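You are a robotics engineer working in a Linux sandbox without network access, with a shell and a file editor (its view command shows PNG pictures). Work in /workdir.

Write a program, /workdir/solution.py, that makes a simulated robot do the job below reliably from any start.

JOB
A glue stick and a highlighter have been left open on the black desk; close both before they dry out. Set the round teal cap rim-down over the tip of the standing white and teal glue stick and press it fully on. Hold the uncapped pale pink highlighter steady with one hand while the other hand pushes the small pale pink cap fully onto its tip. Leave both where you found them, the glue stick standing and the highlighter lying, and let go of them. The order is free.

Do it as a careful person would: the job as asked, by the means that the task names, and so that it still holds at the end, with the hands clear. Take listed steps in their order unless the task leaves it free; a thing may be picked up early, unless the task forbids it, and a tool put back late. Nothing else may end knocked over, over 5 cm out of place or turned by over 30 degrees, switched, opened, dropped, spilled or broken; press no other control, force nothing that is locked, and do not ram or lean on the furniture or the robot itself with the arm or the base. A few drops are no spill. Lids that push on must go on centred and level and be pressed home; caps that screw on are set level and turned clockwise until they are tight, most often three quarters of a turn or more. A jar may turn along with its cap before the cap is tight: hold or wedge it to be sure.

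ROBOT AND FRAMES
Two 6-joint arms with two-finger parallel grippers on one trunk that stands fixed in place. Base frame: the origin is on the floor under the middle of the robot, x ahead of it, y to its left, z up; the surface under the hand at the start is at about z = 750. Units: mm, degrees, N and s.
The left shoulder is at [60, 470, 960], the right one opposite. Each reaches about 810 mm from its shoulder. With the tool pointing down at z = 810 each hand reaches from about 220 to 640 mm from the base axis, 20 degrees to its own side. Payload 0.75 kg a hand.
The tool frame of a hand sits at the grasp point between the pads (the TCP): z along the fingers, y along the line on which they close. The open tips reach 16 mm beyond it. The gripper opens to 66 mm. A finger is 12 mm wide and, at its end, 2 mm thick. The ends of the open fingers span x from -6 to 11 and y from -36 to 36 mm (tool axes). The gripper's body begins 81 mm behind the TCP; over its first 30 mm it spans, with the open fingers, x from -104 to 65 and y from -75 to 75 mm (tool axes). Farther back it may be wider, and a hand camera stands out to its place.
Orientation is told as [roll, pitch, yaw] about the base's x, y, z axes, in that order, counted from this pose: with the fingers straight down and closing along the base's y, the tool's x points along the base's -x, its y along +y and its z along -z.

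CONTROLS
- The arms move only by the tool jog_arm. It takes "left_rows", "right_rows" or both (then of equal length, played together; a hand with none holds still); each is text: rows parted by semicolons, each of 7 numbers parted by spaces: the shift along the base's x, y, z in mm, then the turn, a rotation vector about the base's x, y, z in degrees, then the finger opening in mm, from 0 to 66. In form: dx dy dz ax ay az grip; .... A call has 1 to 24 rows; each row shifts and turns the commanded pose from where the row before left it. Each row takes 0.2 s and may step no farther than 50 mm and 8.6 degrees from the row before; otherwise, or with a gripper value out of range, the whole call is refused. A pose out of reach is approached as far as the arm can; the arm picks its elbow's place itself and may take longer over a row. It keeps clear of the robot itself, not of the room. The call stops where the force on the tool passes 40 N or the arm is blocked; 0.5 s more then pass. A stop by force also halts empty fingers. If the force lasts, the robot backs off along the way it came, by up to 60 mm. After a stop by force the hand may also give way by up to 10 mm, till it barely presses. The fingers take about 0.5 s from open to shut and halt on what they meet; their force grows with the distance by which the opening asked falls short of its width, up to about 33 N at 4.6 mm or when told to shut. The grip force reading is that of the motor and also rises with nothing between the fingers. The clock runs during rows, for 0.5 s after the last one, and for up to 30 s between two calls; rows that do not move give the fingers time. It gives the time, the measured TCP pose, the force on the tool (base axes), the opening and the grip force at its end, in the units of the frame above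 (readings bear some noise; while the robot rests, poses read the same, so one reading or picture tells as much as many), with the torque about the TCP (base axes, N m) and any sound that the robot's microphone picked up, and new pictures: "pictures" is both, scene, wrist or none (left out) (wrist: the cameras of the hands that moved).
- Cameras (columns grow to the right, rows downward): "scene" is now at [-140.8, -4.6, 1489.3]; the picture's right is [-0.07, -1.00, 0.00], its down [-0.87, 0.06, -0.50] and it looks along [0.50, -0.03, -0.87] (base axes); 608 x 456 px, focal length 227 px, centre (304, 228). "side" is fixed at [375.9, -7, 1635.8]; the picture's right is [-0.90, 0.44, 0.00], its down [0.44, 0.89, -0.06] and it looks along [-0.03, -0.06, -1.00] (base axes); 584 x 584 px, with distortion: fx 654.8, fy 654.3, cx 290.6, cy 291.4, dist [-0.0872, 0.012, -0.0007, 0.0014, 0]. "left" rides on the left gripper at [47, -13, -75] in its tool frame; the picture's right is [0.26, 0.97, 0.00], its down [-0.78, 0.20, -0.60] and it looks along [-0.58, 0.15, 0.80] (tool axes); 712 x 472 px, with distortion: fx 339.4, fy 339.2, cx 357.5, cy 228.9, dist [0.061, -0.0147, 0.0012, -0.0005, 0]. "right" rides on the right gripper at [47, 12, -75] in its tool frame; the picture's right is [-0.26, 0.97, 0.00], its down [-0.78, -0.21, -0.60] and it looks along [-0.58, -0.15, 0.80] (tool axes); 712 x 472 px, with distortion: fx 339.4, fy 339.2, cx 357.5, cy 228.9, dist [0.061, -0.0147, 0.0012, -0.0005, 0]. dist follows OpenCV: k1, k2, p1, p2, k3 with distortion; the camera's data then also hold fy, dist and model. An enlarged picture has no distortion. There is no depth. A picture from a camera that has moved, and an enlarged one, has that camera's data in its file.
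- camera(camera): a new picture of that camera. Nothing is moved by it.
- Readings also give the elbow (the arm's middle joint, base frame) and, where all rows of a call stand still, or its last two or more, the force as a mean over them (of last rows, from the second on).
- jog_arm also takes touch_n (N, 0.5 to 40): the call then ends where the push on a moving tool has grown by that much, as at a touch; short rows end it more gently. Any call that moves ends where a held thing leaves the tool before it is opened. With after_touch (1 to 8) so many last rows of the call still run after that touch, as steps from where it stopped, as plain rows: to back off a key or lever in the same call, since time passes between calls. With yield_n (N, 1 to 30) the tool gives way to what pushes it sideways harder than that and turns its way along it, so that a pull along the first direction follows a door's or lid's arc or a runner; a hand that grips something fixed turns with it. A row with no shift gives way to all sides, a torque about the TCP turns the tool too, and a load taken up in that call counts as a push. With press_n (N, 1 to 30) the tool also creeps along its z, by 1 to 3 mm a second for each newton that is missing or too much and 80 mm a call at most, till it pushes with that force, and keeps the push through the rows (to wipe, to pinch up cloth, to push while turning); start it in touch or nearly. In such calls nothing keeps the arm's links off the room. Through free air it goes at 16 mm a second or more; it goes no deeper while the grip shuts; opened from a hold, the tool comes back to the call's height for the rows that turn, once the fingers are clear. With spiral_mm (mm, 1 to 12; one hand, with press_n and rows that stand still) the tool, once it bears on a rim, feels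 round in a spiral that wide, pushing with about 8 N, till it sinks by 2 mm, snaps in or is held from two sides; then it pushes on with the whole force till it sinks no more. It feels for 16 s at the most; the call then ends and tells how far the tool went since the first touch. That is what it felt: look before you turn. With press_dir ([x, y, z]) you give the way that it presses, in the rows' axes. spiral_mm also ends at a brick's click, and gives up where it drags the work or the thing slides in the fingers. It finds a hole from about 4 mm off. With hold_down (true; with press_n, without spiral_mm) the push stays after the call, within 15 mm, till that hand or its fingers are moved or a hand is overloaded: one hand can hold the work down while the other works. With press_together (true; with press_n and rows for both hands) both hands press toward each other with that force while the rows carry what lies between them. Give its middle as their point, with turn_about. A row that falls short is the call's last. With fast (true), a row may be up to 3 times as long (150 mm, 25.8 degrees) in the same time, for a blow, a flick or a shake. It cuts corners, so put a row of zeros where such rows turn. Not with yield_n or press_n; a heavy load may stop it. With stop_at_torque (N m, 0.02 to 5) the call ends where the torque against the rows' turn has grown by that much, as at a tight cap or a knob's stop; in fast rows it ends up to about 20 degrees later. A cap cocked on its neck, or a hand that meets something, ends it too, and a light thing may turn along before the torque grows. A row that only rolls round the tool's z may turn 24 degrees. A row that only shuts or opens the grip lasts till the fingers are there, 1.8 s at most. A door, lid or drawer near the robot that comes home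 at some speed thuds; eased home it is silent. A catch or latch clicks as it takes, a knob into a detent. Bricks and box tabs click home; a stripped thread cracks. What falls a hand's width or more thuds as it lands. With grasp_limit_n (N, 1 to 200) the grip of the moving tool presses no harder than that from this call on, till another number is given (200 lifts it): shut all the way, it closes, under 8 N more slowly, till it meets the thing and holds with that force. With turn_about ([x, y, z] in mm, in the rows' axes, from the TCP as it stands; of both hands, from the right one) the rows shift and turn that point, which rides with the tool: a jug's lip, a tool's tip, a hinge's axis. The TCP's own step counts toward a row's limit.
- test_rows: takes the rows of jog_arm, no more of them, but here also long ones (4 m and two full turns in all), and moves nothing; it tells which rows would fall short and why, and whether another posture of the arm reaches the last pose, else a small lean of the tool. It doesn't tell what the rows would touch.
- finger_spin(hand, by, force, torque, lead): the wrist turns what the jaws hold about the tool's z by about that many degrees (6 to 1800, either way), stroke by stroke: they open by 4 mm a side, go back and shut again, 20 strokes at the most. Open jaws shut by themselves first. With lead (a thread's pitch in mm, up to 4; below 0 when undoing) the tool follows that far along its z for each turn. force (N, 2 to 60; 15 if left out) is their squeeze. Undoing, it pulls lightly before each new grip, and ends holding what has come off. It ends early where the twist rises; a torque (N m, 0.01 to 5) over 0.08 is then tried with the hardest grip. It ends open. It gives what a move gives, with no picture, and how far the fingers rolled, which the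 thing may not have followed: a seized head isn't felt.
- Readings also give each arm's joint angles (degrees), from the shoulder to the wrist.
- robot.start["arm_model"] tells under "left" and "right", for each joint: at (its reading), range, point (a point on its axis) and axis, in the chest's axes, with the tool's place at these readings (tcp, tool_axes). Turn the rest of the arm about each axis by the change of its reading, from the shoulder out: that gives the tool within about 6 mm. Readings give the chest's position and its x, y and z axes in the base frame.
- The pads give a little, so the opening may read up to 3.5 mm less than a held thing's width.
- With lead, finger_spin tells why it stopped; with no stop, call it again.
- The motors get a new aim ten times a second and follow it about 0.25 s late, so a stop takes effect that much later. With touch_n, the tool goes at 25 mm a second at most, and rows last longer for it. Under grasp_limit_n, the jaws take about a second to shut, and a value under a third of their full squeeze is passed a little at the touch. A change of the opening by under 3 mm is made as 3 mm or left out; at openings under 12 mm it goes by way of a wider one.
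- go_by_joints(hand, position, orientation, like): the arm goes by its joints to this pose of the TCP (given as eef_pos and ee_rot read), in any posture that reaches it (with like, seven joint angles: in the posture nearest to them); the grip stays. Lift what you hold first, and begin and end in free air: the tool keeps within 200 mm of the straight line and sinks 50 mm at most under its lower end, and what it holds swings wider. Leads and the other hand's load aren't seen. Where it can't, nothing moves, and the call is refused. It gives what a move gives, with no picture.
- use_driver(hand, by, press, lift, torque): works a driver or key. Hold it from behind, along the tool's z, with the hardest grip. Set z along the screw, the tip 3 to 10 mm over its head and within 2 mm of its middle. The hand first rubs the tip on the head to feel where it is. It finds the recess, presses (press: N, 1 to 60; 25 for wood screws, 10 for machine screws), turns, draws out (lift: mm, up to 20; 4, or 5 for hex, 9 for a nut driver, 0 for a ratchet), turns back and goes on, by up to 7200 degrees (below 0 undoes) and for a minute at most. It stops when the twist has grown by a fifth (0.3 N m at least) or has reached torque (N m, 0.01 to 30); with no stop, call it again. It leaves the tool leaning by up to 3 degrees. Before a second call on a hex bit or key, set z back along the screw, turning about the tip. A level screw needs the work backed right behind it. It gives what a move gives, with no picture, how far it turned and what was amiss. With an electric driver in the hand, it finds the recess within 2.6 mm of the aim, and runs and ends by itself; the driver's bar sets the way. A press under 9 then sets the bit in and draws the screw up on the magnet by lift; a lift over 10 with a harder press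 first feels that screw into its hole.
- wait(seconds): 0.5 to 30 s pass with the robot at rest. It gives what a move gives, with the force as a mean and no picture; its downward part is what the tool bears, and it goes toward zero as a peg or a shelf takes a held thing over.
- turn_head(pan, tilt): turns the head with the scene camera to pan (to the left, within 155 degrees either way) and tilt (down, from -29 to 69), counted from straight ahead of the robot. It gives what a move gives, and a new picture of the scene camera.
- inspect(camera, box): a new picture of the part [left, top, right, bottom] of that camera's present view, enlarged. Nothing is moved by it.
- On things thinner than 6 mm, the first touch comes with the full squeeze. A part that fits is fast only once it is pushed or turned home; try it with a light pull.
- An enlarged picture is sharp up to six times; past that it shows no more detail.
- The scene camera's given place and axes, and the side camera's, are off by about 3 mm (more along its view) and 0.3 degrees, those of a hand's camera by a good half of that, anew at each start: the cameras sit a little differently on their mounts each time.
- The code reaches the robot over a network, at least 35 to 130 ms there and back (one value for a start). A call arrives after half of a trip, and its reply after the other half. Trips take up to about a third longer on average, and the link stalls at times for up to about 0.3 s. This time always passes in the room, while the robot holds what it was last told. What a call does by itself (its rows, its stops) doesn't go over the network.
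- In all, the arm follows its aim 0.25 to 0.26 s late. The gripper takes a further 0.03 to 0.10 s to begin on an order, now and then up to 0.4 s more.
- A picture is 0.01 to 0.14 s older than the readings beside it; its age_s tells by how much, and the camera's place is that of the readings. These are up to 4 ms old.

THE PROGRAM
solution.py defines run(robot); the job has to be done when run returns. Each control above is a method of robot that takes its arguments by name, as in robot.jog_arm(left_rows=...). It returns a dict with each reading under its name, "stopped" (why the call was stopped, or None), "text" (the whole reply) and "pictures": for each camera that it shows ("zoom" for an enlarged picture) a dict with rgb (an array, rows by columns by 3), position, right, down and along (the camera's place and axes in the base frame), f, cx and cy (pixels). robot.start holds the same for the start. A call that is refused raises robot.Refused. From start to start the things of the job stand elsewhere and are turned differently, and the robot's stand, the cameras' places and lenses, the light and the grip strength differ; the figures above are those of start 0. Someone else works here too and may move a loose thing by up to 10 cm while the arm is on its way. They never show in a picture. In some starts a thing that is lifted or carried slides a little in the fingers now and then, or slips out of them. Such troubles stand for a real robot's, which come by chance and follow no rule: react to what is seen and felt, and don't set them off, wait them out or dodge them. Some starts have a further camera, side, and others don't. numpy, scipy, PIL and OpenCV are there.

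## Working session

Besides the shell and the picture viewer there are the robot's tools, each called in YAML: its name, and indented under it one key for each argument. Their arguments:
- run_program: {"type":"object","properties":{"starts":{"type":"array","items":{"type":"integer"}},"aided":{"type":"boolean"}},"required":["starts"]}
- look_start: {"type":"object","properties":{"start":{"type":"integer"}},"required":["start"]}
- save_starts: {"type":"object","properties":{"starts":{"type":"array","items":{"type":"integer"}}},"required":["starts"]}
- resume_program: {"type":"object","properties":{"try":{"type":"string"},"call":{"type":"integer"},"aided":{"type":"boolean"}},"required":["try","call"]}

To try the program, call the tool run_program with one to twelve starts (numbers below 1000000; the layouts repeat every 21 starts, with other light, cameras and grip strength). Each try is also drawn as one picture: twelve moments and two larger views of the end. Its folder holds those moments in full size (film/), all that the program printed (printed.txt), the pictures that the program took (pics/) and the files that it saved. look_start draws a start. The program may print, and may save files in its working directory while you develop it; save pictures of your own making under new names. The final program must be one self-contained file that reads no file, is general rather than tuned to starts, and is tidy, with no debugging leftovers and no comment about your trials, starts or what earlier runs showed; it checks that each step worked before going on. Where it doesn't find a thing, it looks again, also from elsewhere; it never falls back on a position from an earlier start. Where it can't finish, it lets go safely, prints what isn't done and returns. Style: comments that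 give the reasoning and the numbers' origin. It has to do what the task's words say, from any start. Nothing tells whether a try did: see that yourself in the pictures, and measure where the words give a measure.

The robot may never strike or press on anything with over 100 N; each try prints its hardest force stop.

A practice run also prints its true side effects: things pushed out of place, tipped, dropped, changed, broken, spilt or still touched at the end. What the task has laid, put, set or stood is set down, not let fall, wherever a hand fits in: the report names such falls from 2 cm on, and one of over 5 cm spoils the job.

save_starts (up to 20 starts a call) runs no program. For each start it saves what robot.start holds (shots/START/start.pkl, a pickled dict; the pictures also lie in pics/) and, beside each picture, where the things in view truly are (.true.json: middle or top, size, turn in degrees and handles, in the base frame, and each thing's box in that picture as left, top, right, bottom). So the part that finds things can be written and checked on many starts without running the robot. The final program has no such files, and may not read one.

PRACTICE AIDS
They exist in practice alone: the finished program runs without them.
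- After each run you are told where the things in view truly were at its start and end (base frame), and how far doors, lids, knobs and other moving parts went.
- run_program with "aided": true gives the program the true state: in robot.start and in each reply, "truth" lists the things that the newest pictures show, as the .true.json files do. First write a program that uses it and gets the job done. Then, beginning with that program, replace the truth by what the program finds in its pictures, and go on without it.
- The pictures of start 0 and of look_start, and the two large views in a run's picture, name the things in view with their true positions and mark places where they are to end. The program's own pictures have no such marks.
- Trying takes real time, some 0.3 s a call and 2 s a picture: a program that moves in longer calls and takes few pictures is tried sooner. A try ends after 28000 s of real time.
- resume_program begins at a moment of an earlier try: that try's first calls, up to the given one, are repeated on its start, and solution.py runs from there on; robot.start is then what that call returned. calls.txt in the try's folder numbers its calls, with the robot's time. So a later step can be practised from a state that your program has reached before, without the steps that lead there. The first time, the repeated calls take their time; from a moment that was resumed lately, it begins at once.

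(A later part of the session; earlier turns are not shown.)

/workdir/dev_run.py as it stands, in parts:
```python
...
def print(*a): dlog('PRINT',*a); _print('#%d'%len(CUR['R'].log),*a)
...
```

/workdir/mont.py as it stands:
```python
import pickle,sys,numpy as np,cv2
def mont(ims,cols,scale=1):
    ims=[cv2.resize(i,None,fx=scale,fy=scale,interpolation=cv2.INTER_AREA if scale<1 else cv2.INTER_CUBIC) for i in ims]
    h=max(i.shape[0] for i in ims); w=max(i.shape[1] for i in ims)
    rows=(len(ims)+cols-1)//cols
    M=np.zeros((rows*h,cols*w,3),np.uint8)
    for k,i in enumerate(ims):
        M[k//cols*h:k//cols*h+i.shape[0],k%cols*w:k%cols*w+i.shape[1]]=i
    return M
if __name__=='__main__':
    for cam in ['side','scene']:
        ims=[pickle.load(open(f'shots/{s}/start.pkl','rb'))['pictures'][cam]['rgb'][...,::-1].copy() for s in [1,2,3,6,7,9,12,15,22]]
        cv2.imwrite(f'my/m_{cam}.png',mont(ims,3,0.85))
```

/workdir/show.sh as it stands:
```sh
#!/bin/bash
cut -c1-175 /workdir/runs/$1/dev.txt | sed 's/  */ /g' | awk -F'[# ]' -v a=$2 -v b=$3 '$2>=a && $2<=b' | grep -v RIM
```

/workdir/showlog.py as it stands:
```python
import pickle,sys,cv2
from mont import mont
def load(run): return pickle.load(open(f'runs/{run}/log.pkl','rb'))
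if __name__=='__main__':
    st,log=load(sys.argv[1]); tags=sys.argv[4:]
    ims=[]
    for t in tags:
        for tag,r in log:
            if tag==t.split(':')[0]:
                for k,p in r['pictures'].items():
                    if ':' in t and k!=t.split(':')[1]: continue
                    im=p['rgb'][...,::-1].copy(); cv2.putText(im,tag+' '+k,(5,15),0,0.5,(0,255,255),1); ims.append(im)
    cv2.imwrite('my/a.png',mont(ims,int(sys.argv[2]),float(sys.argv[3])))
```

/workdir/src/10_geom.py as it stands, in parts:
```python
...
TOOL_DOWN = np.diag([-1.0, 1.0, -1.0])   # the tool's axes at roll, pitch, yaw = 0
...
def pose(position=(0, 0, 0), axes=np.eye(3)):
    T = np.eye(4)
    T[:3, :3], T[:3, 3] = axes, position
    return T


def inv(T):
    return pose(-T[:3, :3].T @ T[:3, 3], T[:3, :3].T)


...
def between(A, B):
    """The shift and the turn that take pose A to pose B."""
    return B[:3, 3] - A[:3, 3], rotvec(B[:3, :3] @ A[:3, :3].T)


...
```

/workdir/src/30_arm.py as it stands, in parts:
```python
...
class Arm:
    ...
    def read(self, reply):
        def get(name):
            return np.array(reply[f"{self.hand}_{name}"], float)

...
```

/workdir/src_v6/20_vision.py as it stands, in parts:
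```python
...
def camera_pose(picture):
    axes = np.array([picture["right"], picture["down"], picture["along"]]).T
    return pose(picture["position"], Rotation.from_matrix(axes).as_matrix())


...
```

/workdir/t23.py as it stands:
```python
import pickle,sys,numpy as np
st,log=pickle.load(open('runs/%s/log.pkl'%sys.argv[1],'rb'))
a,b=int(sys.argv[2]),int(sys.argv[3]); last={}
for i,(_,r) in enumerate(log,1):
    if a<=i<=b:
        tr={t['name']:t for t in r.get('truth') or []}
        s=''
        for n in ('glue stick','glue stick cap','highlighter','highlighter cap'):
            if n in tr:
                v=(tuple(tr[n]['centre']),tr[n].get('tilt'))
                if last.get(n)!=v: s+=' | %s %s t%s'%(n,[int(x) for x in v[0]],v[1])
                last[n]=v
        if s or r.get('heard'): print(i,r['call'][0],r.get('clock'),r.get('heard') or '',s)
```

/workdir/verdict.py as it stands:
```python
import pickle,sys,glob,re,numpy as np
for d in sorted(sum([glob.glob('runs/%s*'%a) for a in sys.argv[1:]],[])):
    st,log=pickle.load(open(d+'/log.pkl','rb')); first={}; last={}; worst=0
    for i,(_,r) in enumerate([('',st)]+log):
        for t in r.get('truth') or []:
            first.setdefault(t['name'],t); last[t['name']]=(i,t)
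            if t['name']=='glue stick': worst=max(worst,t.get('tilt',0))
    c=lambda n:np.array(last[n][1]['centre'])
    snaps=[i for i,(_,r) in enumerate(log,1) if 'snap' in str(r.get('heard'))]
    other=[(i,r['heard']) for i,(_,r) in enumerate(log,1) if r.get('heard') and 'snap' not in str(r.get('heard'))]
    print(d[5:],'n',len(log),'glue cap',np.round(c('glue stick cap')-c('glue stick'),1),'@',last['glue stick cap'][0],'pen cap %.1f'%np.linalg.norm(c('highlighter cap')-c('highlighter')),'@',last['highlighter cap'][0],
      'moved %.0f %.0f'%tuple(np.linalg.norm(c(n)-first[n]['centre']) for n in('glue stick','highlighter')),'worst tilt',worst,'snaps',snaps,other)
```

run_program:
  starts: [50,58,59,60,61,62]
  aided: true

```text
start 50: the program ran to its end; ended at 251 s after 256 calls; force stops 0; side effects: none; picture: runs/034_start50/film.png
truly, at the start (base frame, mm): glue stick middle [436.0, -18.0, 791.0], turned 130.0 degrees; highlighter middle [364.0, -116.0, 756.0], turned -45.0 degrees; highlighter cap middle [417.0, -106.0, 768.0], turned -135.0 degrees; glue stick cap middle [523.0, 42.0, 767.0], turned -135.0 degrees; review notepad middle [478.0, -340.0, 752.0], turned -134.0 degrees; bead bracelet middle [556.0, -236.0, 755.0], turned -135.0 degrees; flower ruler middle [548.0, -302.0, 751.0], turned -134.0 degrees; chilli sticker sheet middle [402.0, -430.0, 750.0], its own corners [[381.0, -324.0, 750.0], [295.0, -413.0, 751.0], [424.0, -537.0, 750.0], [510.0, -448.0, 750.0]], 100% lying open; reading sticker middle [610.0, -194.0, 750.0], turned -135.0 degrees; bouquet sticker middle [608.0, -277.0, 750.0], turned -135.0 degrees; tube cap middle [387.0, -492.0, 764.0], turned 42.0 degrees; blossom note pack middle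 [662.0, -140.0, 751.0], turned -135.0 degrees; eye patch sachet middle [307.0, -498.0, 754.0], turned -130.0 degrees; library card sticker middle [648.0, -239.0, 750.0], turned -135.0 degrees; dark rose sticker middle [576.0, -384.0, 750.0], turned -135.0 degrees; cushion sticker middle [547.0, -422.0, 750.0], turned -135.0 degrees
truly, at the end (base frame, mm): glue stick middle [435.0, -16.0, 791.0], turned 130.0 degrees; highlighter middle [366.0, -114.0, 756.0], turned -45.0 degrees; chilli sticker sheet middle [402.0, -430.0, 750.0], its own corners [[381.0, -324.0, 750.0], [295.0, -413.0, 751.0], [424.0, -537.0, 750.0], [510.0, -448.0, 750.0]], 100% lying open; tube cap middle [387.0, -492.0, 764.0], turned 42.0 degrees; eye patch sachet middle [307.0, -498.0, 754.0], turned -130.0 degrees; review notepad middle [478.0, -340.0, 752.0], turned -134.0 degrees; hand cream tube middle [424.0, -534.0, 760.0], turned 42.0 degrees; flower ruler middle [548.0, -302.0, 751.0], turned -134.0 degrees; face mask sachet middle [251.0, -568.0, 751.0], turned -133.0 degrees; cushion sticker middle [547.0, -422.0, 750.0], turned -135.0 degrees; bead bracelet middle [556.0, -236.0, 755.0], turned -135.0 degrees; lip mask sachet middle [394.0, -584.0, 752.0], turned -134.0 degrees; dark rose sticker middle [576.0, -384.0, 750.0], turned -135.0 degrees; glue stick cap middle [435.0, -16.0, 830.0], turned -139.0 degrees; highlighter cap middle [416.0, -63.0, 756.0], turned -45.0 degrees; index tab pack middle [522.0, -556.0, 751.0], turned -136.0 degrees
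truly, parts that move: tweezer arm turns from 0 (shut) to 3 (open) degrees: -0 at the start, -0 to -0 on the way, -0 at the end; ink pad lid turns from 0 (shut) to 180 (open) degrees: 180 at the start, 180 to 180 on the way, 180 at the end
real 409s cpu 75s

start 58: the program ran to its end; ended at 197 s after 204 calls; force stops 0; side effects: none; picture: runs/034_start58/film.png
truly, at the start (base frame, mm): glue stick middle [380.0, 44.0, 791.0], turned 20.0 degrees; highlighter middle [329.0, -81.0, 756.0], turned -45.0 degrees; highlighter cap middle [382.0, -71.0, 768.0], turned -135.0 degrees; glue stick cap middle [488.0, 78.0, 767.0], turned -135.0 degrees; bead bracelet middle [520.0, -200.0, 755.0], turned -135.0 degrees; review notepad middle [443.0, -305.0, 752.0], turned -134.0 degrees; flower ruler middle [513.0, -266.0, 751.0], turned -134.0 degrees; reading sticker middle [574.0, -158.0, 750.0], turned -135.0 degrees; chilli sticker sheet middle [367.0, -395.0, 750.0], its own corners [[345.0, -289.0, 750.0], [260.0, -377.0, 751.0], [389.0, -502.0, 750.0], [474.0, -413.0, 750.0]], 100% lying open; bouquet sticker middle [573.0, -242.0, 750.0], turned -135.0 degrees; blossom note pack middle [626.0, -105.0, 751.0], turned -135.0 degrees; library card sticker middle [612.0, -203.0, 750.0], turned -135.0 degrees; dark rose sticker middle [540.0, -349.0, 750.0], turned -135.0 degrees; cushion sticker middle [511.0, -387.0, 750.0], turned -135.0 degrees; tube cap middle [351.0, -457.0, 764.0], turned 42.0 degrees; eye patch sachet middle [272.0, -463.0, 754.0], turned -130.0 degrees
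truly, at the end (base frame, mm): glue stick middle [383.0, 43.0, 791.0], turned 21.0 degrees; highlighter middle [330.0, -78.0, 756.0], turned -45.0 degrees; chilli sticker sheet middle [367.0, -395.0, 750.0], its own corners [[345.0, -289.0, 750.0], [260.0, -377.0, 751.0], [389.0, -502.0, 750.0], [474.0, -413.0, 750.0]], 100% lying open; tube cap middle [351.0, -457.0, 764.0], turned 42.0 degrees; review notepad middle [443.0, -305.0, 752.0], turned -134.0 degrees; eye patch sachet middle [272.0, -463.0, 754.0], turned -130.0 degrees; hand cream tube middle [388.0, -499.0, 760.0], turned 42.0 degrees; cushion sticker middle [511.0, -387.0, 750.0], turned -135.0 degrees; flower ruler middle [513.0, -266.0, 751.0], turned -134.0 degrees; face mask sachet middle [216.0, -533.0, 751.0], turned -133.0 degrees; lip mask sachet middle [359.0, -549.0, 752.0], turned -134.0 degrees; dark rose sticker middle [540.0, -349.0, 750.0], turned -135.0 degrees; glue stick cap middle [383.0, 43.0, 830.0], turned -104.0 degrees; bead bracelet middle [520.0, -200.0, 755.0], turned -135.0 degrees; index tab pack middle [487.0, -520.0, 751.0], turned -136.0 degrees; tweezer arm middle [538.0, -443.0, 754.0], turned to -0.0 degrees (shut 0.0, open 3.0)
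truly, parts that move: tweezer arm turns from 0 (shut) to 3 (open) degrees: -0 at the start, -0 to -0 on the way, -0 at the end
real 319s cpu 41s

start 59: the program ran to its end; ended at 336 s after 365 calls; force stops 0; side effects: none; picture: runs/034_start59/film.png
truly, at the start (base frame, mm): glue stick middle [358.0, 13.0, 791.0], turned 108.0 degrees; highlighter middle [329.0, -81.0, 756.0], turned -45.0 degrees; glue stick cap middle [488.0, 78.0, 767.0], turned -135.0 degrees; highlighter cap middle [382.0, -71.0, 768.0], turned -135.0 degrees; review notepad middle [443.0, -305.0, 752.0], turned -134.0 degrees; blossom note pack middle [626.0, -105.0, 751.0], turned -135.0 degrees; bead bracelet middle [520.0, -200.0, 755.0], turned -135.0 degrees; torn sticker middle [684.0, -16.0, 750.0], turned -123.0 degrees; flower ruler middle [513.0, -266.0, 751.0], turned -134.0 degrees; chilli sticker sheet middle [367.0, -395.0, 750.0], its own corners [[345.0, -289.0, 750.0], [260.0, -377.0, 751.0], [389.0, -502.0, 750.0], [474.0, -413.0, 750.0]], 100% lying open; reading sticker middle [574.0, -158.0, 750.0], turned -135.0 degrees
truly, at the end (base frame, mm): glue stick middle [357.0, 13.0, 791.0], turned 112.0 degrees; highlighter middle [332.0, -79.0, 756.0], turned -45.0 degrees; chilli sticker sheet middle [367.0, -395.0, 750.0], its own corners [[345.0, -289.0, 750.0], [260.0, -377.0, 751.0], [389.0, -502.0, 750.0], [474.0, -413.0, 750.0]], 100% lying open; tube cap middle [351.0, -457.0, 764.0], turned 42.0 degrees; eye patch sachet middle [272.0, -463.0, 754.0], turned -130.0 degrees; review notepad middle [443.0, -305.0, 752.0], turned -134.0 degrees; hand cream tube middle [388.0, -499.0, 760.0], turned 42.0 degrees; cushion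 sticker middle [511.0, -387.0, 750.0], turned -135.0 degrees; flower ruler middle [513.0, -266.0, 751.0], turned -134.0 degrees; face mask sachet middle [216.0, -533.0, 751.0], turned -133.0 degrees; lip mask sachet middle [359.0, -549.0, 752.0], turned -134.0 degrees; dark rose sticker middle [540.0, -349.0, 750.0], turned -135.0 degrees; bead bracelet middle [520.0, -200.0, 755.0], turned -135.0 degrees; index tab pack middle [487.0, -520.0, 751.0], turned -136.0 degrees; tweezer arm middle [538.0, -443.0, 754.0], turned to -0.0 degrees (shut 0.0, open 3.0); tweezers middle [539.0, -449.0, 751.0], turned -42.0 degrees
truly, parts that move: tweezer arm turns from 0 (shut) to 3 (open) degrees: -0 at the start, -0 to -0 on the way, -0 at the end; ink pad lid turns from 0 (shut) to 180 (open) degrees: 180 at the start, 180 to 180 on the way, 180 at the end
real 567s cpu 90s

start 60: the program ran to its end; ended at 193 s after 211 calls; force stops 0; side effects: none; picture: runs/034_start60/film.png
truly, at the start (base frame, mm): glue stick middle [375.0, 18.0, 791.0], turned -151.0 degrees; highlighter middle [364.0, -116.0, 756.0], turned -45.0 degrees; highlighter cap middle [417.0, -106.0, 768.0], turned -135.0 degrees; bead bracelet middle [556.0, -236.0, 755.0], turned -135.0 degrees; review notepad middle [478.0, -340.0, 752.0], turned -134.0 degrees; flower ruler middle [548.0, -302.0, 751.0], turned -134.0 degrees; reading sticker middle [610.0, -194.0, 750.0], turned -135.0 degrees; chilli sticker sheet middle [402.0, -430.0, 750.0], its own corners [[381.0, -324.0, 750.0], [295.0, -413.0, 751.0], [424.0, -537.0, 750.0], [510.0, -448.0, 750.0]], 100% lying open; bouquet sticker middle [608.0, -277.0, 750.0], turned -135.0 degrees; glue stick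 cap middle [523.0, 42.0, 767.0], turned -135.0 degrees; library card sticker middle [648.0, -239.0, 750.0], turned -135.0 degrees; blossom note pack middle [662.0, -140.0, 751.0], turned -135.0 degrees; dark rose sticker middle [576.0, -384.0, 750.0], turned -135.0 degrees; cushion sticker middle [547.0, -422.0, 750.0], turned -135.0 degrees; tube cap middle [387.0, -492.0, 764.0], turned 42.0 degrees; eye patch sachet middle [307.0, -498.0, 754.0], turned -130.0 degrees
truly, at the end (base frame, mm): glue stick middle [374.0, 20.0, 791.0], turned -151.0 degrees; highlighter middle [364.0, -116.0, 756.0], turned -45.0 degrees; chilli sticker sheet middle [402.0, -430.0, 750.0], its own corners [[381.0, -324.0, 750.0], [295.0, -413.0, 751.0], [424.0, -537.0, 750.0], [510.0, -448.0, 750.0]], 100% lying open; tube cap middle [387.0, -492.0, 764.0], turned 42.0 degrees; eye patch sachet middle [307.0, -498.0, 754.0], turned -130.0 degrees; review notepad middle [478.0, -340.0, 752.0], turned -134.0 degrees; hand cream tube middle [424.0, -534.0, 760.0], turned 42.0 degrees; flower ruler middle [548.0, -302.0, 751.0], turned -134.0 degrees; face mask sachet middle [251.0, -568.0, 751.0], turned -133.0 degrees; cushion sticker middle [547.0, -422.0, 750.0], turned -135.0 degrees; glue stick cap middle [374.0, 20.0, 830.0], turned -151.0 degrees; bead bracelet middle [556.0, -236.0, 755.0], turned -135.0 degrees; lip mask sachet middle [394.0, -584.0, 752.0], turned -134.0 degrees; dark rose sticker middle [576.0, -384.0, 750.0], turned -135.0 degrees; highlighter cap middle [415.0, -65.0, 756.0], turned 134.0 degrees; index tab pack middle [522.0, -556.0, 751.0], turned -136.0 degrees
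real 321s cpu 51s

start 61: the program ran to its end; ended at 922 s after 636 calls; force stops 0; side effects: none; picture: runs/034_start61/film.png
truly, at the start (base frame, mm): glue stick middle [445.0, 59.0, 791.0], turned -36.0 degrees; highlighter middle [364.0, -116.0, 756.0], turned -45.0 degrees; glue stick cap middle [523.0, 42.0, 767.0], turned -135.0 degrees; highlighter cap middle [417.0, -106.0, 768.0], turned -135.0 degrees; bead bracelet middle [556.0, -236.0, 755.0], turned -135.0 degrees; review notepad middle [478.0, -340.0, 752.0], turned -134.0 degrees; flower ruler middle [548.0, -302.0, 751.0], turned -134.0 degrees; reading sticker middle [610.0, -194.0, 750.0], turned -135.0 degrees; chilli sticker sheet middle [402.0, -430.0, 750.0], its own corners [[381.0, -324.0, 750.0], [295.0, -413.0, 751.0], [424.0, -537.0, 750.0], [510.0, -448.0, 750.0]], 100% lying open; bouquet sticker middle [608.0, -277.0, 750.0], turned -135.0 degrees; blossom note pack middle [662.0, -140.0, 751.0], turned -135.0 degrees
truly, at the end (base frame, mm): glue stick middle [447.0, 60.0, 791.0], turned -74.0 degrees; highlighter middle [363.0, -117.0, 756.0], turned -45.0 degrees; chilli sticker sheet middle [402.0, -430.0, 750.0], its own corners [[381.0, -324.0, 750.0], [295.0, -413.0, 751.0], [424.0, -537.0, 750.0], [510.0, -448.0, 750.0]], 100% lying open; tube cap middle [387.0, -492.0, 764.0], turned 42.0 degrees; eye patch sachet middle [307.0, -498.0, 754.0], turned -130.0 degrees; review notepad middle [478.0, -340.0, 752.0], turned -134.0 degrees; hand cream tube middle [424.0, -534.0, 760.0], turned 42.0 degrees; flower ruler middle [548.0, -302.0, 751.0], turned -134.0 degrees; face mask sachet middle [251.0, -568.0, 751.0], turned -133.0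 degrees; cushion sticker middle [547.0, -422.0, 750.0], turned -135.0 degrees; bead bracelet middle [556.0, -236.0, 755.0], turned -135.0 degrees; lip mask sachet middle [394.0, -584.0, 752.0], turned -134.0 degrees; dark rose sticker middle [576.0, -384.0, 750.0], turned -135.0 degrees; highlighter cap middle [414.0, -66.0, 756.0], turned 135.0 degrees; index tab pack middle [522.0, -556.0, 751.0], turned -136.0 degrees; tweezer arm middle [574.0, -479.0, 754.0], turned to -0.0 degrees (shut 0.0, open 3.0)
truly, parts that move: tweezer arm turns from 0 (shut) to 3 (open) degrees: -0 at the start, -0 to -0 on the way, -0 at the end; ink pad lid turns from 0 (shut) to 180 (open) degrees: 180 at the start, 180 to 180 on the way, 180 at the end
#240 Beginning anew: the glue stick is not where it was.
#398 Beginning anew: there is no safe way to take the teal cap.
#409 Beginning anew: there is no safe way to take the teal cap.
#420 Beginning anew: there is no safe way to take the teal cap.
#564 Beginning anew: there is no safe way to take the teal cap.
#573 Beginning anew: there is no safe way to take the teal cap.
#582 Beginning anew: there is no safe way to take the teal cap.
#591 Beginning anew: there is no safe way to take the teal cap.
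#600 Beginning anew: there is no safe way to take the teal cap.
#609 Beginning anew: there is no safe way to take the teal cap.
#618 Beginning anew: there is no safe way to take the teal cap.
#627 Beginning anew: there is no safe way to take the teal cap.
#636 Not done: the glue stick is not closed.
real 1940s cpu 934s

start 62: the program ran to its end; ended at 277 s after 309 calls; force stops 0; side effects: none; picture: runs/034_start62/film.png
truly, at the start (base frame, mm): glue stick middle [439.0, 67.0, 791.0], turned 56.0 degrees; highlighter middle [364.0, -116.0, 756.0], turned -45.0 degrees; highlighter cap middle [417.0, -106.0, 768.0], turned -135.0 degrees; glue stick cap middle [523.0, 43.0, 767.0], turned -135.0 degrees; bead bracelet middle [556.0, -236.0, 755.0], turned -135.0 degrees; review notepad middle [479.0, -340.0, 752.0], turned -134.0 degrees; flower ruler middle [548.0, -302.0, 751.0], turned -134.0 degrees; reading sticker middle [610.0, -193.0, 750.0], turned -135.0 degrees; blossom note pack middle [662.0, -140.0, 751.0], turned -135.0 degrees; bouquet sticker middle [608.0, -277.0, 750.0], turned -135.0 degrees; chilli sticker sheet middle [402.0, -430.0, 750.0], its own corners [[381.0, -324.0, 750.0], [295.0, -413.0, 751.0], [424.0, -537.0, 750.0], [510.0, -448.0, 750.0]], 100% lying open; library card sticker middle [648.0, -238.0, 750.0], turned -135.0 degrees; dark rose sticker middle [576.0, -384.0, 750.0], turned -135.0 degrees; cushion sticker middle [547.0, -422.0, 750.0], turned -135.0 degrees; tube cap middle [387.0, -492.0, 764.0], turned 42.0 degrees; coffee sticker middle [705.0, -181.0, 751.0], turned -135.0 degrees
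truly, at the end (base frame, mm): glue stick middle [439.0, 67.0, 791.0], turned 58.0 degrees; highlighter middle [367.0, -116.0, 756.0], turned -45.0 degrees; chilli sticker sheet middle [402.0, -430.0, 750.0], its own corners [[381.0, -324.0, 750.0], [295.0, -413.0, 751.0], [424.0, -537.0, 750.0], [510.0, -448.0, 750.0]], 100% lying open; eye patch sachet middle [307.0, -498.0, 754.0], turned -130.0 degrees; tube cap middle [387.0, -492.0, 764.0], turned 42.0 degrees; review notepad middle [479.0, -340.0, 752.0], turned -134.0 degrees; hand cream tube middle [424.0, -534.0, 760.0], turned 42.0 degrees; glue stick cap middle [439.0, 67.0, 830.0], turned -145.0 degrees; face mask sachet middle [251.0, -568.0, 751.0], turned -133.0 degrees; flower ruler middle [548.0, -302.0, 751.0], turned -134.0 degrees; cushion sticker middle [547.0, -422.0, 750.0], turned -135.0 degrees; bead bracelet middle [556.0, -236.0, 755.0], turned -135.0 degrees; lip mask sachet middle [394.0, -584.0, 752.0], turned -134.0 degrees; dark rose sticker middle [576.0, -384.0, 750.0], turned -135.0 degrees; highlighter cap middle [418.0, -65.0, 756.0], turned 123.0 degrees; index tab pack middle [522.0, -556.0, 751.0], turned -136.0 degrees
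truly, parts that move: tweezer arm turns from 0 (shut) to 3 (open) degrees: -0 at the start, -0 to -0 on the way, -0 at the end; ink pad lid turns from 0 (shut) to 180 (open) degrees: 180 at the start, 180 to 180 on the way, 180 at the end
real 463s cpu 58s
```

```bash
cd /workdir; python3 verdict.py 034; grep -E "PRINT|> (close|cap_on|pick|move|put_back|press|let_go|recover)|ends|END" runs/034_start61/dev.txt | cut -c1-110 | head -50; python3 t23.py 034_start61 225 400 | cut -c1-130 | awk 'NR%2==1' | head -50
```

```text
034_start50 n 256 glue cap [ 0.  0. 39.] @ 256 pen cap 71.4 @ 256 moved 2 3 worst tilt 2 snaps [69, 225] []
034_start58 n 204 glue cap [ 0.  0. 39.] @ 204 pen cap 71.4 @ 199 moved 3 3 worst tilt 1 snaps [67, 172] []
034_start59 n 365 glue cap [ 0.  0. 39.] @ 365 pen cap 71.4 @ 360 moved 1 4 worst tilt 8 snaps [158, 334] []
034_start60 n 211 glue cap [ 0.  0. 39.] @ 211 pen cap 72.1 @ 211 moved 2 0 worst tilt 1 snaps [76, 179] []
034_start61 n 636 glue cap [ 79. -36. -29.] @ 554 pen cap 72.1 @ 636 moved 2 1 worst tilt 90 snaps [528] []
034_start62 n 309 glue cap [ 0.  0. 39.] @ 309 pen cap 72.1 @ 309 moved 0 3 worst tilt 3 snaps [173, 278] []
#11 > close_glue
#11 > pick left teal cap
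#36 > cap_on left glue stick
#240 PRINT Beginning anew: the glue stick is not where it was.
#240 > recover
#242 > put_back left
#264 > let_go left
#281    ends teal cap [-0.  1. -0.]
#281 > move left glue stick
#281 > pick left glue stick
#321 > let_go left
#338    ends teal cap [-0.  1. -0.]
#338 > move left glue stick
#338 > pick left glue stick
#381 > let_go left
#398    ends teal cap [-0.  1. -0.]
#398 > close_glue
#398 PRINT Beginning anew: there is no safe way to take the teal cap.
#398 > recover
#409    ends teal cap [-0.  1. -0.]
#409 > close_glue
#409 PRINT Beginning anew: there is no safe way to take the teal cap.
#409 > recover
#420    ends teal cap [-0.  1. -0.]
#420 > close_glue
#420 PRINT Beginning anew: there is no safe way to take the teal cap.
#420 > recover
#431    ends teal cap [-0.  1. -0.]
#431 > close_highlighter
#431 > pick left pink cap
#460 > pick right highlighter
#497 > cap_on left highlighter
#526 > press
#529 > let_go left
#534 > put_back right
#550 > let_go right
#564    ends teal cap [-0.  1.  0.]
#564 > close_glue
#564 PRINT Beginning anew: there is no safe way to take the teal cap.
#564 > recover
#573    ends teal cap [-0.  1. -0.]
#573 > close_glue
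#573 PRINT Beginning anew: there is no safe way to take the teal cap.
#573 > recover
#582    ends teal cap [-0.  1.  0.]
#582 > close_glue
#582 PRINT Beginning anew: there is no safe way to take the teal cap.
#582 > recover
#591    ends teal cap [-0.  1. -0.]
#591 > close_glue
225 jog_arm 180.8   | glue stick [454, 61, 793] t11 | glue stick cap [461, 61, 846] t15 | highlighter [364, -116, 756] t90 | highl
227 jog_arm 182.7   | glue stick [455, 63, 793] t13 | glue stick cap [465, 64, 846] t15
229 jog_arm 184.4   | glue stick [457, 64, 793] t15 | glue stick cap [469, 65, 849] t14
231 jog_arm 185.8   | glue stick [459, 63, 793] t18 | glue stick cap [473, 66, 845] t16
234 inspect None   | glue stick cap [475, 69, 845] t16
236 jog_arm 189.6   | glue stick [464, 72, 792] t29 | glue stick cap [477, 70, 847] t17
241 turn_head 193.4   | glue stick cap [475, 70, 850] t17
244 go_by_joints 197.6   | glue stick cap [533, 55, 874] t42
250 go_by_joints 200.8   | glue stick cap [541, 53, 862] t40
252 inspect None   | glue stick cap [540, 53, 861] t40
257 jog_arm 204.8   | glue stick cap [524, 41, 789] t42
259 jog_arm 206.6   | glue stick cap [526, 41, 780] t41
261 jog_arm 208.3   | glue stick cap [524, 40, 771] t41
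263 jog_arm 209.9   | glue stick cap [526, 38, 771] t47
265 jog_arm 211.8   | glue stick cap [526, 24, 762] t90
299 jog_arm 275.8   | glue stick [483, 81, 762] t90
302 go_by_joints 280.5   | glue stick [491, 95, 808] t75
304 go_by_joints 282.9   | glue stick [516, 118, 816] t63
306 go_by_joints 285.4   | glue stick [543, 131, 830] t89
312 jog_arm 288.8   | glue stick [540, 132, 778] t89
314 jog_arm 290.5   | glue stick [542, 131, 781] t89
316 jog_arm 292.1   | glue stick [544, 130, 773] t89
318 jog_arm 293.8   | glue stick [543, 130, 763] t89
320 jog_arm 295.5   | glue stick [546, 128, 762] t90
363 jog_arm 339.8   | glue stick [546, 128, 762] t90
366 go_by_joints 343.6   | glue stick [513, 106, 828] t69
368 go_by_joints 346.6   | glue stick [447, 62, 841] t1
373 jog_arm 348.9   | glue stick [444, 62, 809] t0
375 jog_arm 350.6   | glue stick [445, 63, 805] t0
377 jog_arm 352.3   | glue stick [445, 63, 795] t0
379 jog_arm 353.9   | glue stick [446, 61, 791] t1
```

```bash
cd /workdir && python3 - <<'E'
import re,pickle,numpy as np
st,log=pickle.load(open('runs/034_start61/log.pkl','rb'))
L=open('runs/034_start61/dev.txt').read().split('\n'); out=[]
for l in L:
    m=re.match(r'#(\d+) .*RIM \[(.*?)\] tilt \[(.*?)\]',l)
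    if m and 40<int(m[1])<240:
        k=int(m[1]); tr={t['name']:t for t in log[k-1][1].get('truth') or []}
        s,c=tr.get('glue stick'),tr.get('glue stick cap')
        v=[float(x) for x in m[2].split()]
        out.append('%d z%.0f xy%.1f,%.1f T%s/%s'%(k,v[2],v[0],v[1],s and s['tilt'],c and c['tilt'])+(' d%d,%d'%tuple(np.subtract(c['centre'],s['centre'])[:2]) if s and c else ''))
for i in range(0,len(out),4): print(' | '.join(out[i:i+4]))
E
```

```text
49 z24 xy-1.1,-0.0 T0/1 d-1,0 | 52 z32 xy3.1,-2.0 T0/0 d3,-2 | 55 z28 xy2.8,-1.2 T0/1 d3,-2 | 57 z28 xy2.2,-1.0 T0/1 d2,-2
59 z28 xy2.5,-1.2 T0/1 d2,-2 | 61 z20 xy0.8,-0.2 T0/1 d1,-1 | 63 z20 xy1.3,-1.6 T1/0 d1,-2 | 65 z19 xy1.4,-2.6 T1/2 d1,-3
67 z20 xy1.8,-2.4 T0/2 d2,-4 | 71 z20 xy3.0,-1.1 T1/3 d3,-2 | 74 z22 xy0.9,-0.9 T0/2 d0,-2 | 77 z22 xy1.3,-0.8 T0/2 d1,-2
79 z23 xy2.7,-1.1 T0/2 d2,-2 | 81 z20 xy2.5,-1.2 T0/2 d2,-2 | 83 z19 xy1.8,-2.0 T1/1 d1,-2 | 85 z20 xy2.2,-2.1 T1/1 d2,-2
87 z20 xy2.3,-1.1 T0/2 d2,-2 | 91 z24 xy1.4,0.2 T0/1 d1,-1 | 94 z26 xy3.2,-1.9 T0/1 d3,-3 | 97 z23 xy3.0,-1.9 T0/1 d2,-3
100 z21 xy1.1,0.5 T0/2 d1,-1 | 102 z20 xy1.0,-0.7 T1/1 d1,-1 | 104 z19 xy1.4,-1.6 T2/1 d2,-2 | 106 z20 xy2.5,-3.0 T3/1 d3,-3
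110 z24 xy3.0,-2.2 T0/2 d4,-4 | 113 z23 xy3.0,-0.5 T0/2 d3,-2 | 116 z23 xy1.4,-1.3 T0/2 d2,-2 | 119 z22 xy1.8,0.1 T0/2 d2,-1
121 z20 xy1.5,-0.8 T0/1 d1,-1 | 123 z20 xy1.5,-1.2 T1/1 d1,-2 | 125 z20 xy1.7,-1.5 T1/1 d1,-2 | 127 z20 xy1.2,-1.6 T1/1 d2,-2
131 z23 xy2.1,-1.2 T0/1 d2,-3 | 134 z24 xy1.9,-1.1 T0/2 d2,-2 | 137 z26 xy3.4,-2.8 T0/1 d3,-4 | 140 z25 xy3.2,-1.1 T0/1 d3,-2
142 z24 xy2.7,-1.2 T0/1 d3,-2 | 144 z20 xy1.4,-0.7 T0/1 d1,-1 | 146 z20 xy1.2,-2.0 T1/1 d1,-2 | 148 z20 xy1.3,-1.6 T1/1 d1,-2
150 z19 xy1.3,-2.5 T1/2 d1,-3 | 154 z23 xy1.3,-0.5 T0/3 d1,-2 | 157 z26 xy3.7,-2.1 T0/2 d4,-2 | 160 z24 xy2.8,-0.6 T0/2 d3,-1
163 z22 xy1.0,-2.5 T0/2 d1,-3 | 165 z20 xy1.9,-2.0 T0/2 d2,-3 | 167 z20 xy2.0,-2.0 T0/2 d2,-3 | 169 z20 xy2.2,-2.5 T0/2 d3,-3
171 z20 xy2.4,-2.6 T0/2 d3,-3 | 175 z21 xy1.4,-0.9 T0/2 d2,-2 | 177 z23 xy2.2,-0.6 T0/2 d2,-2 | 180 z25 xy1.1,0.1 T0/2 d1,-1
183 z26 xy2.5,-1.7 T0/2 d3,-2 | 185 z25 xy2.7,-1.5 T0/2 d3,-2 | 187 z23 xy2.1,-0.8 T0/2 d2,-1 | 189 z19 xy1.3,-1.9 T1/1 d1,-2
191 z19 xy1.2,-2.1 T1/1 d1,-2 | 193 z19 xy1.5,-2.1 T1/2 d1,-3 | 195 z20 xy1.7,-2.0 T1/2 d1,-3 | 199 z22 xy1.0,-1.2 T0/2 d1,-3
202 z25 xy1.5,-1.9 T0/2 d1,-3 | 205 z25 xy2.8,-1.8 T0/2 d3,-2 | 208 z24 xy2.3,-2.5 T0/2 d2,-3 | 210 z24 xy2.4,-2.5 T0/2 d2,-3
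212 z24 xy1.7,-2.8 T0/1 d2,-4 | 214 z20 xy-0.6,-0.3 T0/2 d0,-1 | 216 z18 xy0.7,-1.8 T2/7 d0,-3 | 218 z17 xy1.3,0.2 T3/18 d0,-4
220 z16 xy2.1,-0.5 T6/17 d2,-3 | 222 z15 xy1.6,-2.7 T10/14 d5,-2 | 224 z16 xy1.3,-2.6 T13/14 d9,0 | 228 z17 xy1.5,-0.2 T14/15 d10,1
230 z20 xy2.6,-1.3 T16/14 d12,1 | 232 z16 xy2.0,-2.4 T18/16 d14,3 | 234 z17 xy1.3,-2.2 T20/16 d15,4 | 238 z21 xy2.0,-0.9 T90/17 d-6,-12
```

```bash
cd /workdir && ./show.sh 034_start61 38 78 | grep -E " go |swung" | cut -c1-150; python3 - <<'E'
import pickle,numpy as np
from scipy.spatial.transform import Rotation as R
np.set_printoptions(precision=1,suppress=True)
st,log=pickle.load(open('/workdir/runs/034_start61/log.pkl','rb')); aim=None; hand='left'
for k,(_,r) in enumerate(log[:100],1):
    name,kw=r['call']
    if name=='go_by_joints' and kw['hand']==hand: aim=np.array(kw['position']); A=R.from_euler('xyz',kw['orientation'],degrees=True)
    elif name=='jog_arm' and hand+'_rows' in kw and aim is not None:
        rows=np.array([[float(v) for v in s.split()] for s in kw[hand+'_rows'].split(';')]); aim=aim+rows[:,:3].sum(0)
        for w in rows: A=R.from_rotvec(w[3:6],degrees=True)*A
    else: continue
    if 44<=k<=78: print(k,'aim-pos',aim-r[hand+'_eef_pos'],(A*R.from_euler('xyz',r[hand+'_ee_rot'],degrees=True).inv()).as_rotvec(degrees=True),np.array(r[hand+'_joint angles'])[[0,1,3,4,5,6]])
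E
```

```text
#38 l swung [482.8 116.6 911.5] q [ 22.4 46.2 61.1 55.1 84. -108.7] off [ 1.3 0.6 -1.6 -4.5 0.8 2.2] t 38.8
#43 l go [481.6 119.3 888.9] err [ 0.1 0.4 5.7 -0.1 -0.2 -0.1] F [21.5 -7.8 -3.6] gap 23.6 
#45 l go [456.4 75.6 876.9] err [-0.5 0.1 0.4 -0.2 -0.8 -0.3] F [20.7 -8.9 -4.7] gap 23.6 
#47 l go [443.8 53.5 870.5] err [-1.2 0.1 3. 0.2 -0.6 0.3] F [ 4.4 -1.4 4.2] gap 23.6 rim [-0.9 0.2 32.2] 
#48 l go [441.4 54.4 862.6] err [-3.6 1. -4.9 0.5 0.4 0.1] F [-18.4 9.9 2.3] gap 23.6 rim [-3.7 1.3 24.3] 
#50 l go [446.1 52.5 868.8] err [ 1.1 -0.8 1.3 -0.2 -0. 0.3] F [-4.6 1.5 -6.6] gap 23.6 rim [ 1.1 -0.9 30.5] 
#51 l go [445.9 52.5 871.2] err [ 1. -0.9 3.8 -0.3 -0. -0.1] F [-9.1 3.8 -4.1] gap 23.6 rim [ 0.9 -1. 33. ] 
#53 l go [446. 52.4 871.6] err [ 1. -0.9 4.1 -0.3 -0. -0.2] F [ 1.8 -0.2 -1.6] gap 23.6 rim [ 1. -1.1 33.3] 
#54 l go [445.1 53.4 867.4] err [ 0.2 0.1 -0. -0.1 -0.3 -0.1] F [14.4 -8.8 -2.5] gap 23.6 rim [ 0.3 0. 29.1] 
#56 l go [444.8 53.1 867.6] err [-0.2 -0.1 0.1 0. -0.1 0.1] F [-3.2 2.9 -2.7] gap 23.6 rim [-0.2 -0.1 29.3] 
#58 l go [445.1 53.1 867.1] err [ 0.1 -0.1 4.3 -0.2 -0.6 0.2] F [ 0.7 -1.6 2.5] gap 23.6 rim [ 0.4 -0.2 28.8] 
#60 l go [443.7 53.9 859.1] err [-1.2 0.8 -3.2 0.3 0.4 0.1] F [-18.8 10.5 4.4] gap 23.6 rim [-1.4 0.9 20.8] 
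#62 l go [444.3 52.3 859.7] err [-0.7 -0.9 5.3 -0.5 0.2 0.5] F [-1.1 0.8 10.8] gap 23.6 rim [-0.8 -1.1 21.4] 
#64 l go [445. 51.1 858.8] err [-0.2 -1.8 4.5 -0.6 0.2 0.4] F [-10.5 6.8 13.2] gap 23.6 rim [-0.3 -2. 20.5] 
#66 l go [445. 51.6 858. ] err [-0.5 -0.9 4.4 -0.3 -0. -0.3] F [ 9.9 -4.1 6.8] gap 23.6 rim [-0.5 -1. 19.8] 
#68 l go [446.1 50.8 861.7] err [-1.2 0.4 -0.9 0.4 -0.1 0. ] F [-7.6 3.5 -4.8] gap 23.6 rim [ 0.6 -1.8 23.6] 
#69 l go [446.6 52.8 858.9] err [ 1.2 0.2 -2.7 0.2 0.2 0.2] F [ 20.6 -13.1 -3.6] gap 23.6 rim [ 1.1 0.2 20.7] 
#70 l go [445.6 52.6 859.4] err [ 0.2 -0. -2.2 0.3 0.2 0.2] F [ 22. -12.1 -5.3] gap 23.6 rim [ 0.1 0.1 21.3] 
#72 l go [444.7 53.5 858.7] err [-0.1 0.6 -2.9 0.5 0. -0.3] F [ 21.1 -12. -6.1] gap 23.6 rim [-0.1 0.8 20.6] 
#73 l go [444.1 53. 861.2] err [-0.7 0.1 -0.4 -0.3 -0.1 -0.1] F [ 21. -12.8 -6.4] gap 23.6 rim [-0.7 -0. 23.1] 
#75 l go [443.5 53.2 861.3] err [-1.4 0.2 -0.3 -0.1 0.3 -0.1] F [ 8.7 -5.1 -6.9] gap 23.6 rim [-1.5 0.3 23.2] 
#76 l go [444.3 53. 861.4] err [-0.6 -0. -0.2 -0.1 0.1 0.2] F [ 2.5 -1.6 -4.4] gap 23.6 rim [-0.7 -0.1 23.3] 
#78 l go [445.4 52.9 861.7] err [ 0.4 -0. 0.1 -0.1 -0.1 0.1] F [ 19. -10.4 -6.5] gap 23.6 rim [ 0.5 -0.1 23.6] 
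45 aim-pos [ 2.3 -3.8 27.1] [-1.4 -2.1  0.4] [  27.8   46.    67.7   54.9   73.7 -109.7]
47 aim-pos [ 0.4 -2.4  4.3] [-0.5  0.1  0.3] [  30.9   46.    68.4   54.9   70.3 -107.4]
48 aim-pos [ 5.3 -2.   9.3] [-1.1 -0.2  0.4] [  30.9   46.8   68.4   55.    70.6 -107.4]
50 aim-pos [ 7.  -2.4 28.4] [-1.9 -2.3 -0.1] [  30.8   46.8   67.2   55.1   70.9 -106.9]
51 aim-pos [ 4.4 -1.6 22.7] [-1.5 -2.1 -0.1] [  30.8   46.8   66.8   55.    71.5 -106.8]
53 aim-pos [ 1.9 -2.9 20. ] [-1.4 -2.  -0. ] [  30.8   46.7   66.7   55.    71.5 -106.8]
54 aim-pos [ 1.7 -2.5 18.7] [-1.1 -1.7 -0. ] [  30.8   46.8   67.4   54.9   70.8 -107.4]
56 aim-pos [ 2.2 -2.9 20.1] [-1.3 -1.6  0.1] [  30.9   46.7   67.5   54.8   70.8 -107.1]
58 aim-pos [ 1.2 -1.5  5.6] [-0.6 -0.3  0. ] [  30.9   46.7   67.5   54.8   70.6 -107.6]
60 aim-pos [ 1.4 -1.4  3.1] [-0.5 -0.4  0.1] [  30.9   47.6   67.4   54.8   70.8 -107.4]
62 aim-pos [ 0.5  0.1 -5.3] [ 0.2 -0.2 -0.4] [  30.9   47.8   67.3   55.4   70.6 -107.9]
64 aim-pos [ -1.2   1.9 -12.2] [ 1.  -0.2 -0.7] [  30.9   48.1   66.8   55.5   70.7 -107.6]
66 aim-pos [1.9 1.1 3.6] [ 0.3 -1.9 -0.4] [  31.    48.1   66.8   55.1   70.6 -107.3]
68 aim-pos [ 3.7 -3.3 23.1] [-1.7 -1.9 -0.2] [  31.1   48.    66.    54.3   71.1 -106.2]
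69 aim-pos [ 3.5 -0.7 22.9] [-1.6 -2.1  0.4] [  30.9   47.7   67.3   54.9   69.9 -106.4]
70 aim-pos [ 1.  -2.6 25.2] [-1.9 -2.3 -0.2] [  31.    47.4   67.7   55.    69.7 -106.5]
72 aim-pos [ 1.3 -3.5 27.9] [-2.3 -2.4  0.2] [  31.1   46.3   69.8   55.4   68.  -107.1]
73 aim-pos [ 3.7 -1.8 28.4] [-2.  -2.3  0.5] [  31.    45.9   70.5   56.2   67.6 -107.9]
75 aim-pos [ 2.8 -2.7 27.4] [-1.8 -2.4  0.5] [  31.    45.7   70.8   56.3   67.5 -107.5]
76 aim-pos [ 3.8 -2.8 25.4] [-1.6 -2.4  0.4] [  31.    45.7   70.8   56.3   67.3 -107.4]
78 aim-pos [ 2.2 -3.2 28. ] [-1.7 -2.4  0.4] [  31.    45.6   70.7   56.3   67.  -107.4]
```

```bash
cd /workdir && python3 - <<'E'
import pickle,numpy as np
from devlib import *
np.set_printoptions(precision=1,suppress=True)
st,log=pickle.load(open('runs/034_start61/log.pkl','rb'))
def rd(r): return pose(r['left_eef_pos'],Rotation.from_euler('xyz',r['left_ee_rot'],degrees=True).as_matrix()@TOOL_DOWN)
mount=inv(rd(st))@camera_pose(st['pictures']['left'])
for k,(_,r) in enumerate(log[:82],1):
    if k<48: continue
    tr={t['name']:t['centre'] for t in r.get('truth') or []}
    if r['call'][0]=='inspect' and r['call'][1]['camera']=='left':
        T=camera_pose(r['pictures']['zoom'])@inv(mount); print(k,'   pic',T[:3,3],np.r_[between(last,T)],tr.get('glue stick cap'),r['pictures']['zoom'].get('age_s'))
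    elif 'left_eef_pos' in r: last=rd(r); print(k,'move',last[:3,3],tr.get('glue stick cap'),r['clock'])
E
./show.sh 034_start61 54 57 | cut -c1-150
```

```text
48 move [448.2  57.6 868.2] [444.0, 59.0, 852.0] 46.1
49    pic [450.6  56.2 868. ] [ 2.4 -1.4 -0.2 -0.1  0.1  0. ] [444.0, 59.0, 853.0] 0.023
50 move [452.5  55.6 874.9] [448.0, 57.0, 859.0] 47.5
51 move [452.3  55.5 877.4] [448.0, 57.0, 861.0] 48.3
52    pic [454.6  54.5 876.7] [ 2.3 -1.  -0.7  0.1  0.   0. ] [448.0, 57.0, 861.0] 0.026
53 move [452.5  55.4 877.8] [448.0, 57.0, 862.0] 49.7
54 move [451.7  56.4 873.6] [448.0, 57.0, 858.0] 50.5
55    pic [454.1  55.1 872.7] [ 2.4 -1.3 -0.9  0.   0.  -0.1] [448.0, 57.0, 858.0] 0.028
56 move [451.2  56.  873.4] [447.0, 57.0, 857.0] 52.1
57    pic [453.4  55.  872.6] [ 2.2 -1.  -0.8  0.1  0.1  0. ] [447.0, 57.0, 857.0] 0.054
58 move [451.4  55.9 872.9] [447.0, 57.0, 857.0] 53.6
59    pic [453.6  54.8 872.2] [ 2.2 -1.1 -0.7  0.   0.1 -0.1] [447.0, 57.0, 857.0] 0.034
60 move [450.1  56.6 864.9] [446.0, 58.0, 849.0] 55.0
61    pic [452.4  55.7 864. ] [ 2.3 -0.9 -0.9  0.   0.  -0.1] [446.0, 58.0, 849.0] 0.055
62 move [450.9  55.2 865.3] [447.0, 57.0, 850.0] 56.5
63    pic [453.3  54.2 864.4] [ 2.4 -1.  -0.9  0.1  0.  -0. ] [447.0, 57.0, 850.0] 0.039
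64 move [451.8  53.8 864.8] [447.0, 55.0, 849.0] 57.9
65    pic [454.1  52.7 864.1] [ 2.3 -1.1 -0.7  0.   0.1 -0. ] [447.0, 55.0, 849.0] 0.056
66 move [451.9  54.1 864.5] [448.0, 56.0, 849.0] 59.3
67    pic [454.2  53.2 863.6] [ 2.3 -0.9 -0.9  0.   0.  -0. ] [448.0, 55.0, 849.0] 0.026
68 move [452.9  53.5 867.7] [449.0, 55.0, 852.0] 60.7
69 move [453.5  55.7 864.8] [449.0, 57.0, 849.0] 61.5
70 move [452.5  55.5 865.3] [448.0, 57.0, 850.0] 62.4
71    pic [454.6  54.4 864.3] [ 2.1 -1.1 -1.   0.   0.1 -0.1] [448.0, 57.0, 850.0] 0.036
72 move [451.2  56.4 864.8] [447.0, 58.0, 849.0] 63.8
73 move [450.7  56.  867.3] [446.0, 57.0, 852.0] 64.9
74    pic [452.9  55.3 866.4] [ 2.2 -0.7 -0.9  0.   0.  -0. ] [446.0, 57.0, 852.0] 0.055
75 move [450.6  56.3 867.4] [446.0, 57.0, 852.0] 66.3
76 move [451.4  56.1 867.5] [447.0, 57.0, 852.0] 67.2
77    pic [453.4  55.4 866.8] [ 2.  -0.7 -0.7  0.1  0.  -0.1] [447.0, 57.0, 852.0] 0.036
78 move [452.4  56.2 867.8] [448.0, 57.0, 852.0] 69.0
79    pic [454.7  55.2 867.3] [ 2.3 -1.  -0.5  0.1  0.   0. ] [448.0, 57.0, 853.0] 0.033
80 move [452.5  56.3 865.4] [448.0, 57.0, 850.0] 70.4
81    pic [454.6  55.3 864.4] [ 2.1 -1.  -1.   0.1 -0.   0. ] [448.0, 57.0, 850.0] 0.05
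82 move [452.   55.2 864.7] [447.0, 56.0, 849.0] 71.9
#54 l go [445.1 53.4 867.4] err [ 0.2 0.1 -0. -0.1 -0.3 -0.1] F [14.4 -8.8 -2.5] gap 23.6 rim [ 0.3 0. 29.1] 
#55 l teal cap ok 0.83 n100 [-0. -0. 0.1] [ 1.6 -8.3 0.7] doubt [0.3 0.5] err [-1.3 -3.8 -0.5] tilt 1
#55 l glue stick ok 0.85 n100 [-0. -0.5 0.2] [ 0.7 -2.6 0.2] doubt [1.2 0.4] err [-0.9 -4.5 -0. ] tilt 0
#56 l go [444.8 53.1 867.6] err [-0.2 -0.1 0.1 0. -0.1 0.1] F [-3.2 2.9 -2.7] gap 23.6 rim [-0.2 -0.1 29.3] 
#57 l teal cap ok 0.80 n100 [-0. -0. 0.] [-2.1 10.4 -0.8] doubt [0.3 0.4] err [-0.9 -3.6 0.8] tilt 1
#57 l glue stick ok 0.81 n100 [-0.2 0. -0. ] [ 0.2 -0.4 -0. ] doubt [0.9 0.4] err [-0.9 -4.6 -0. ] tilt 0
```

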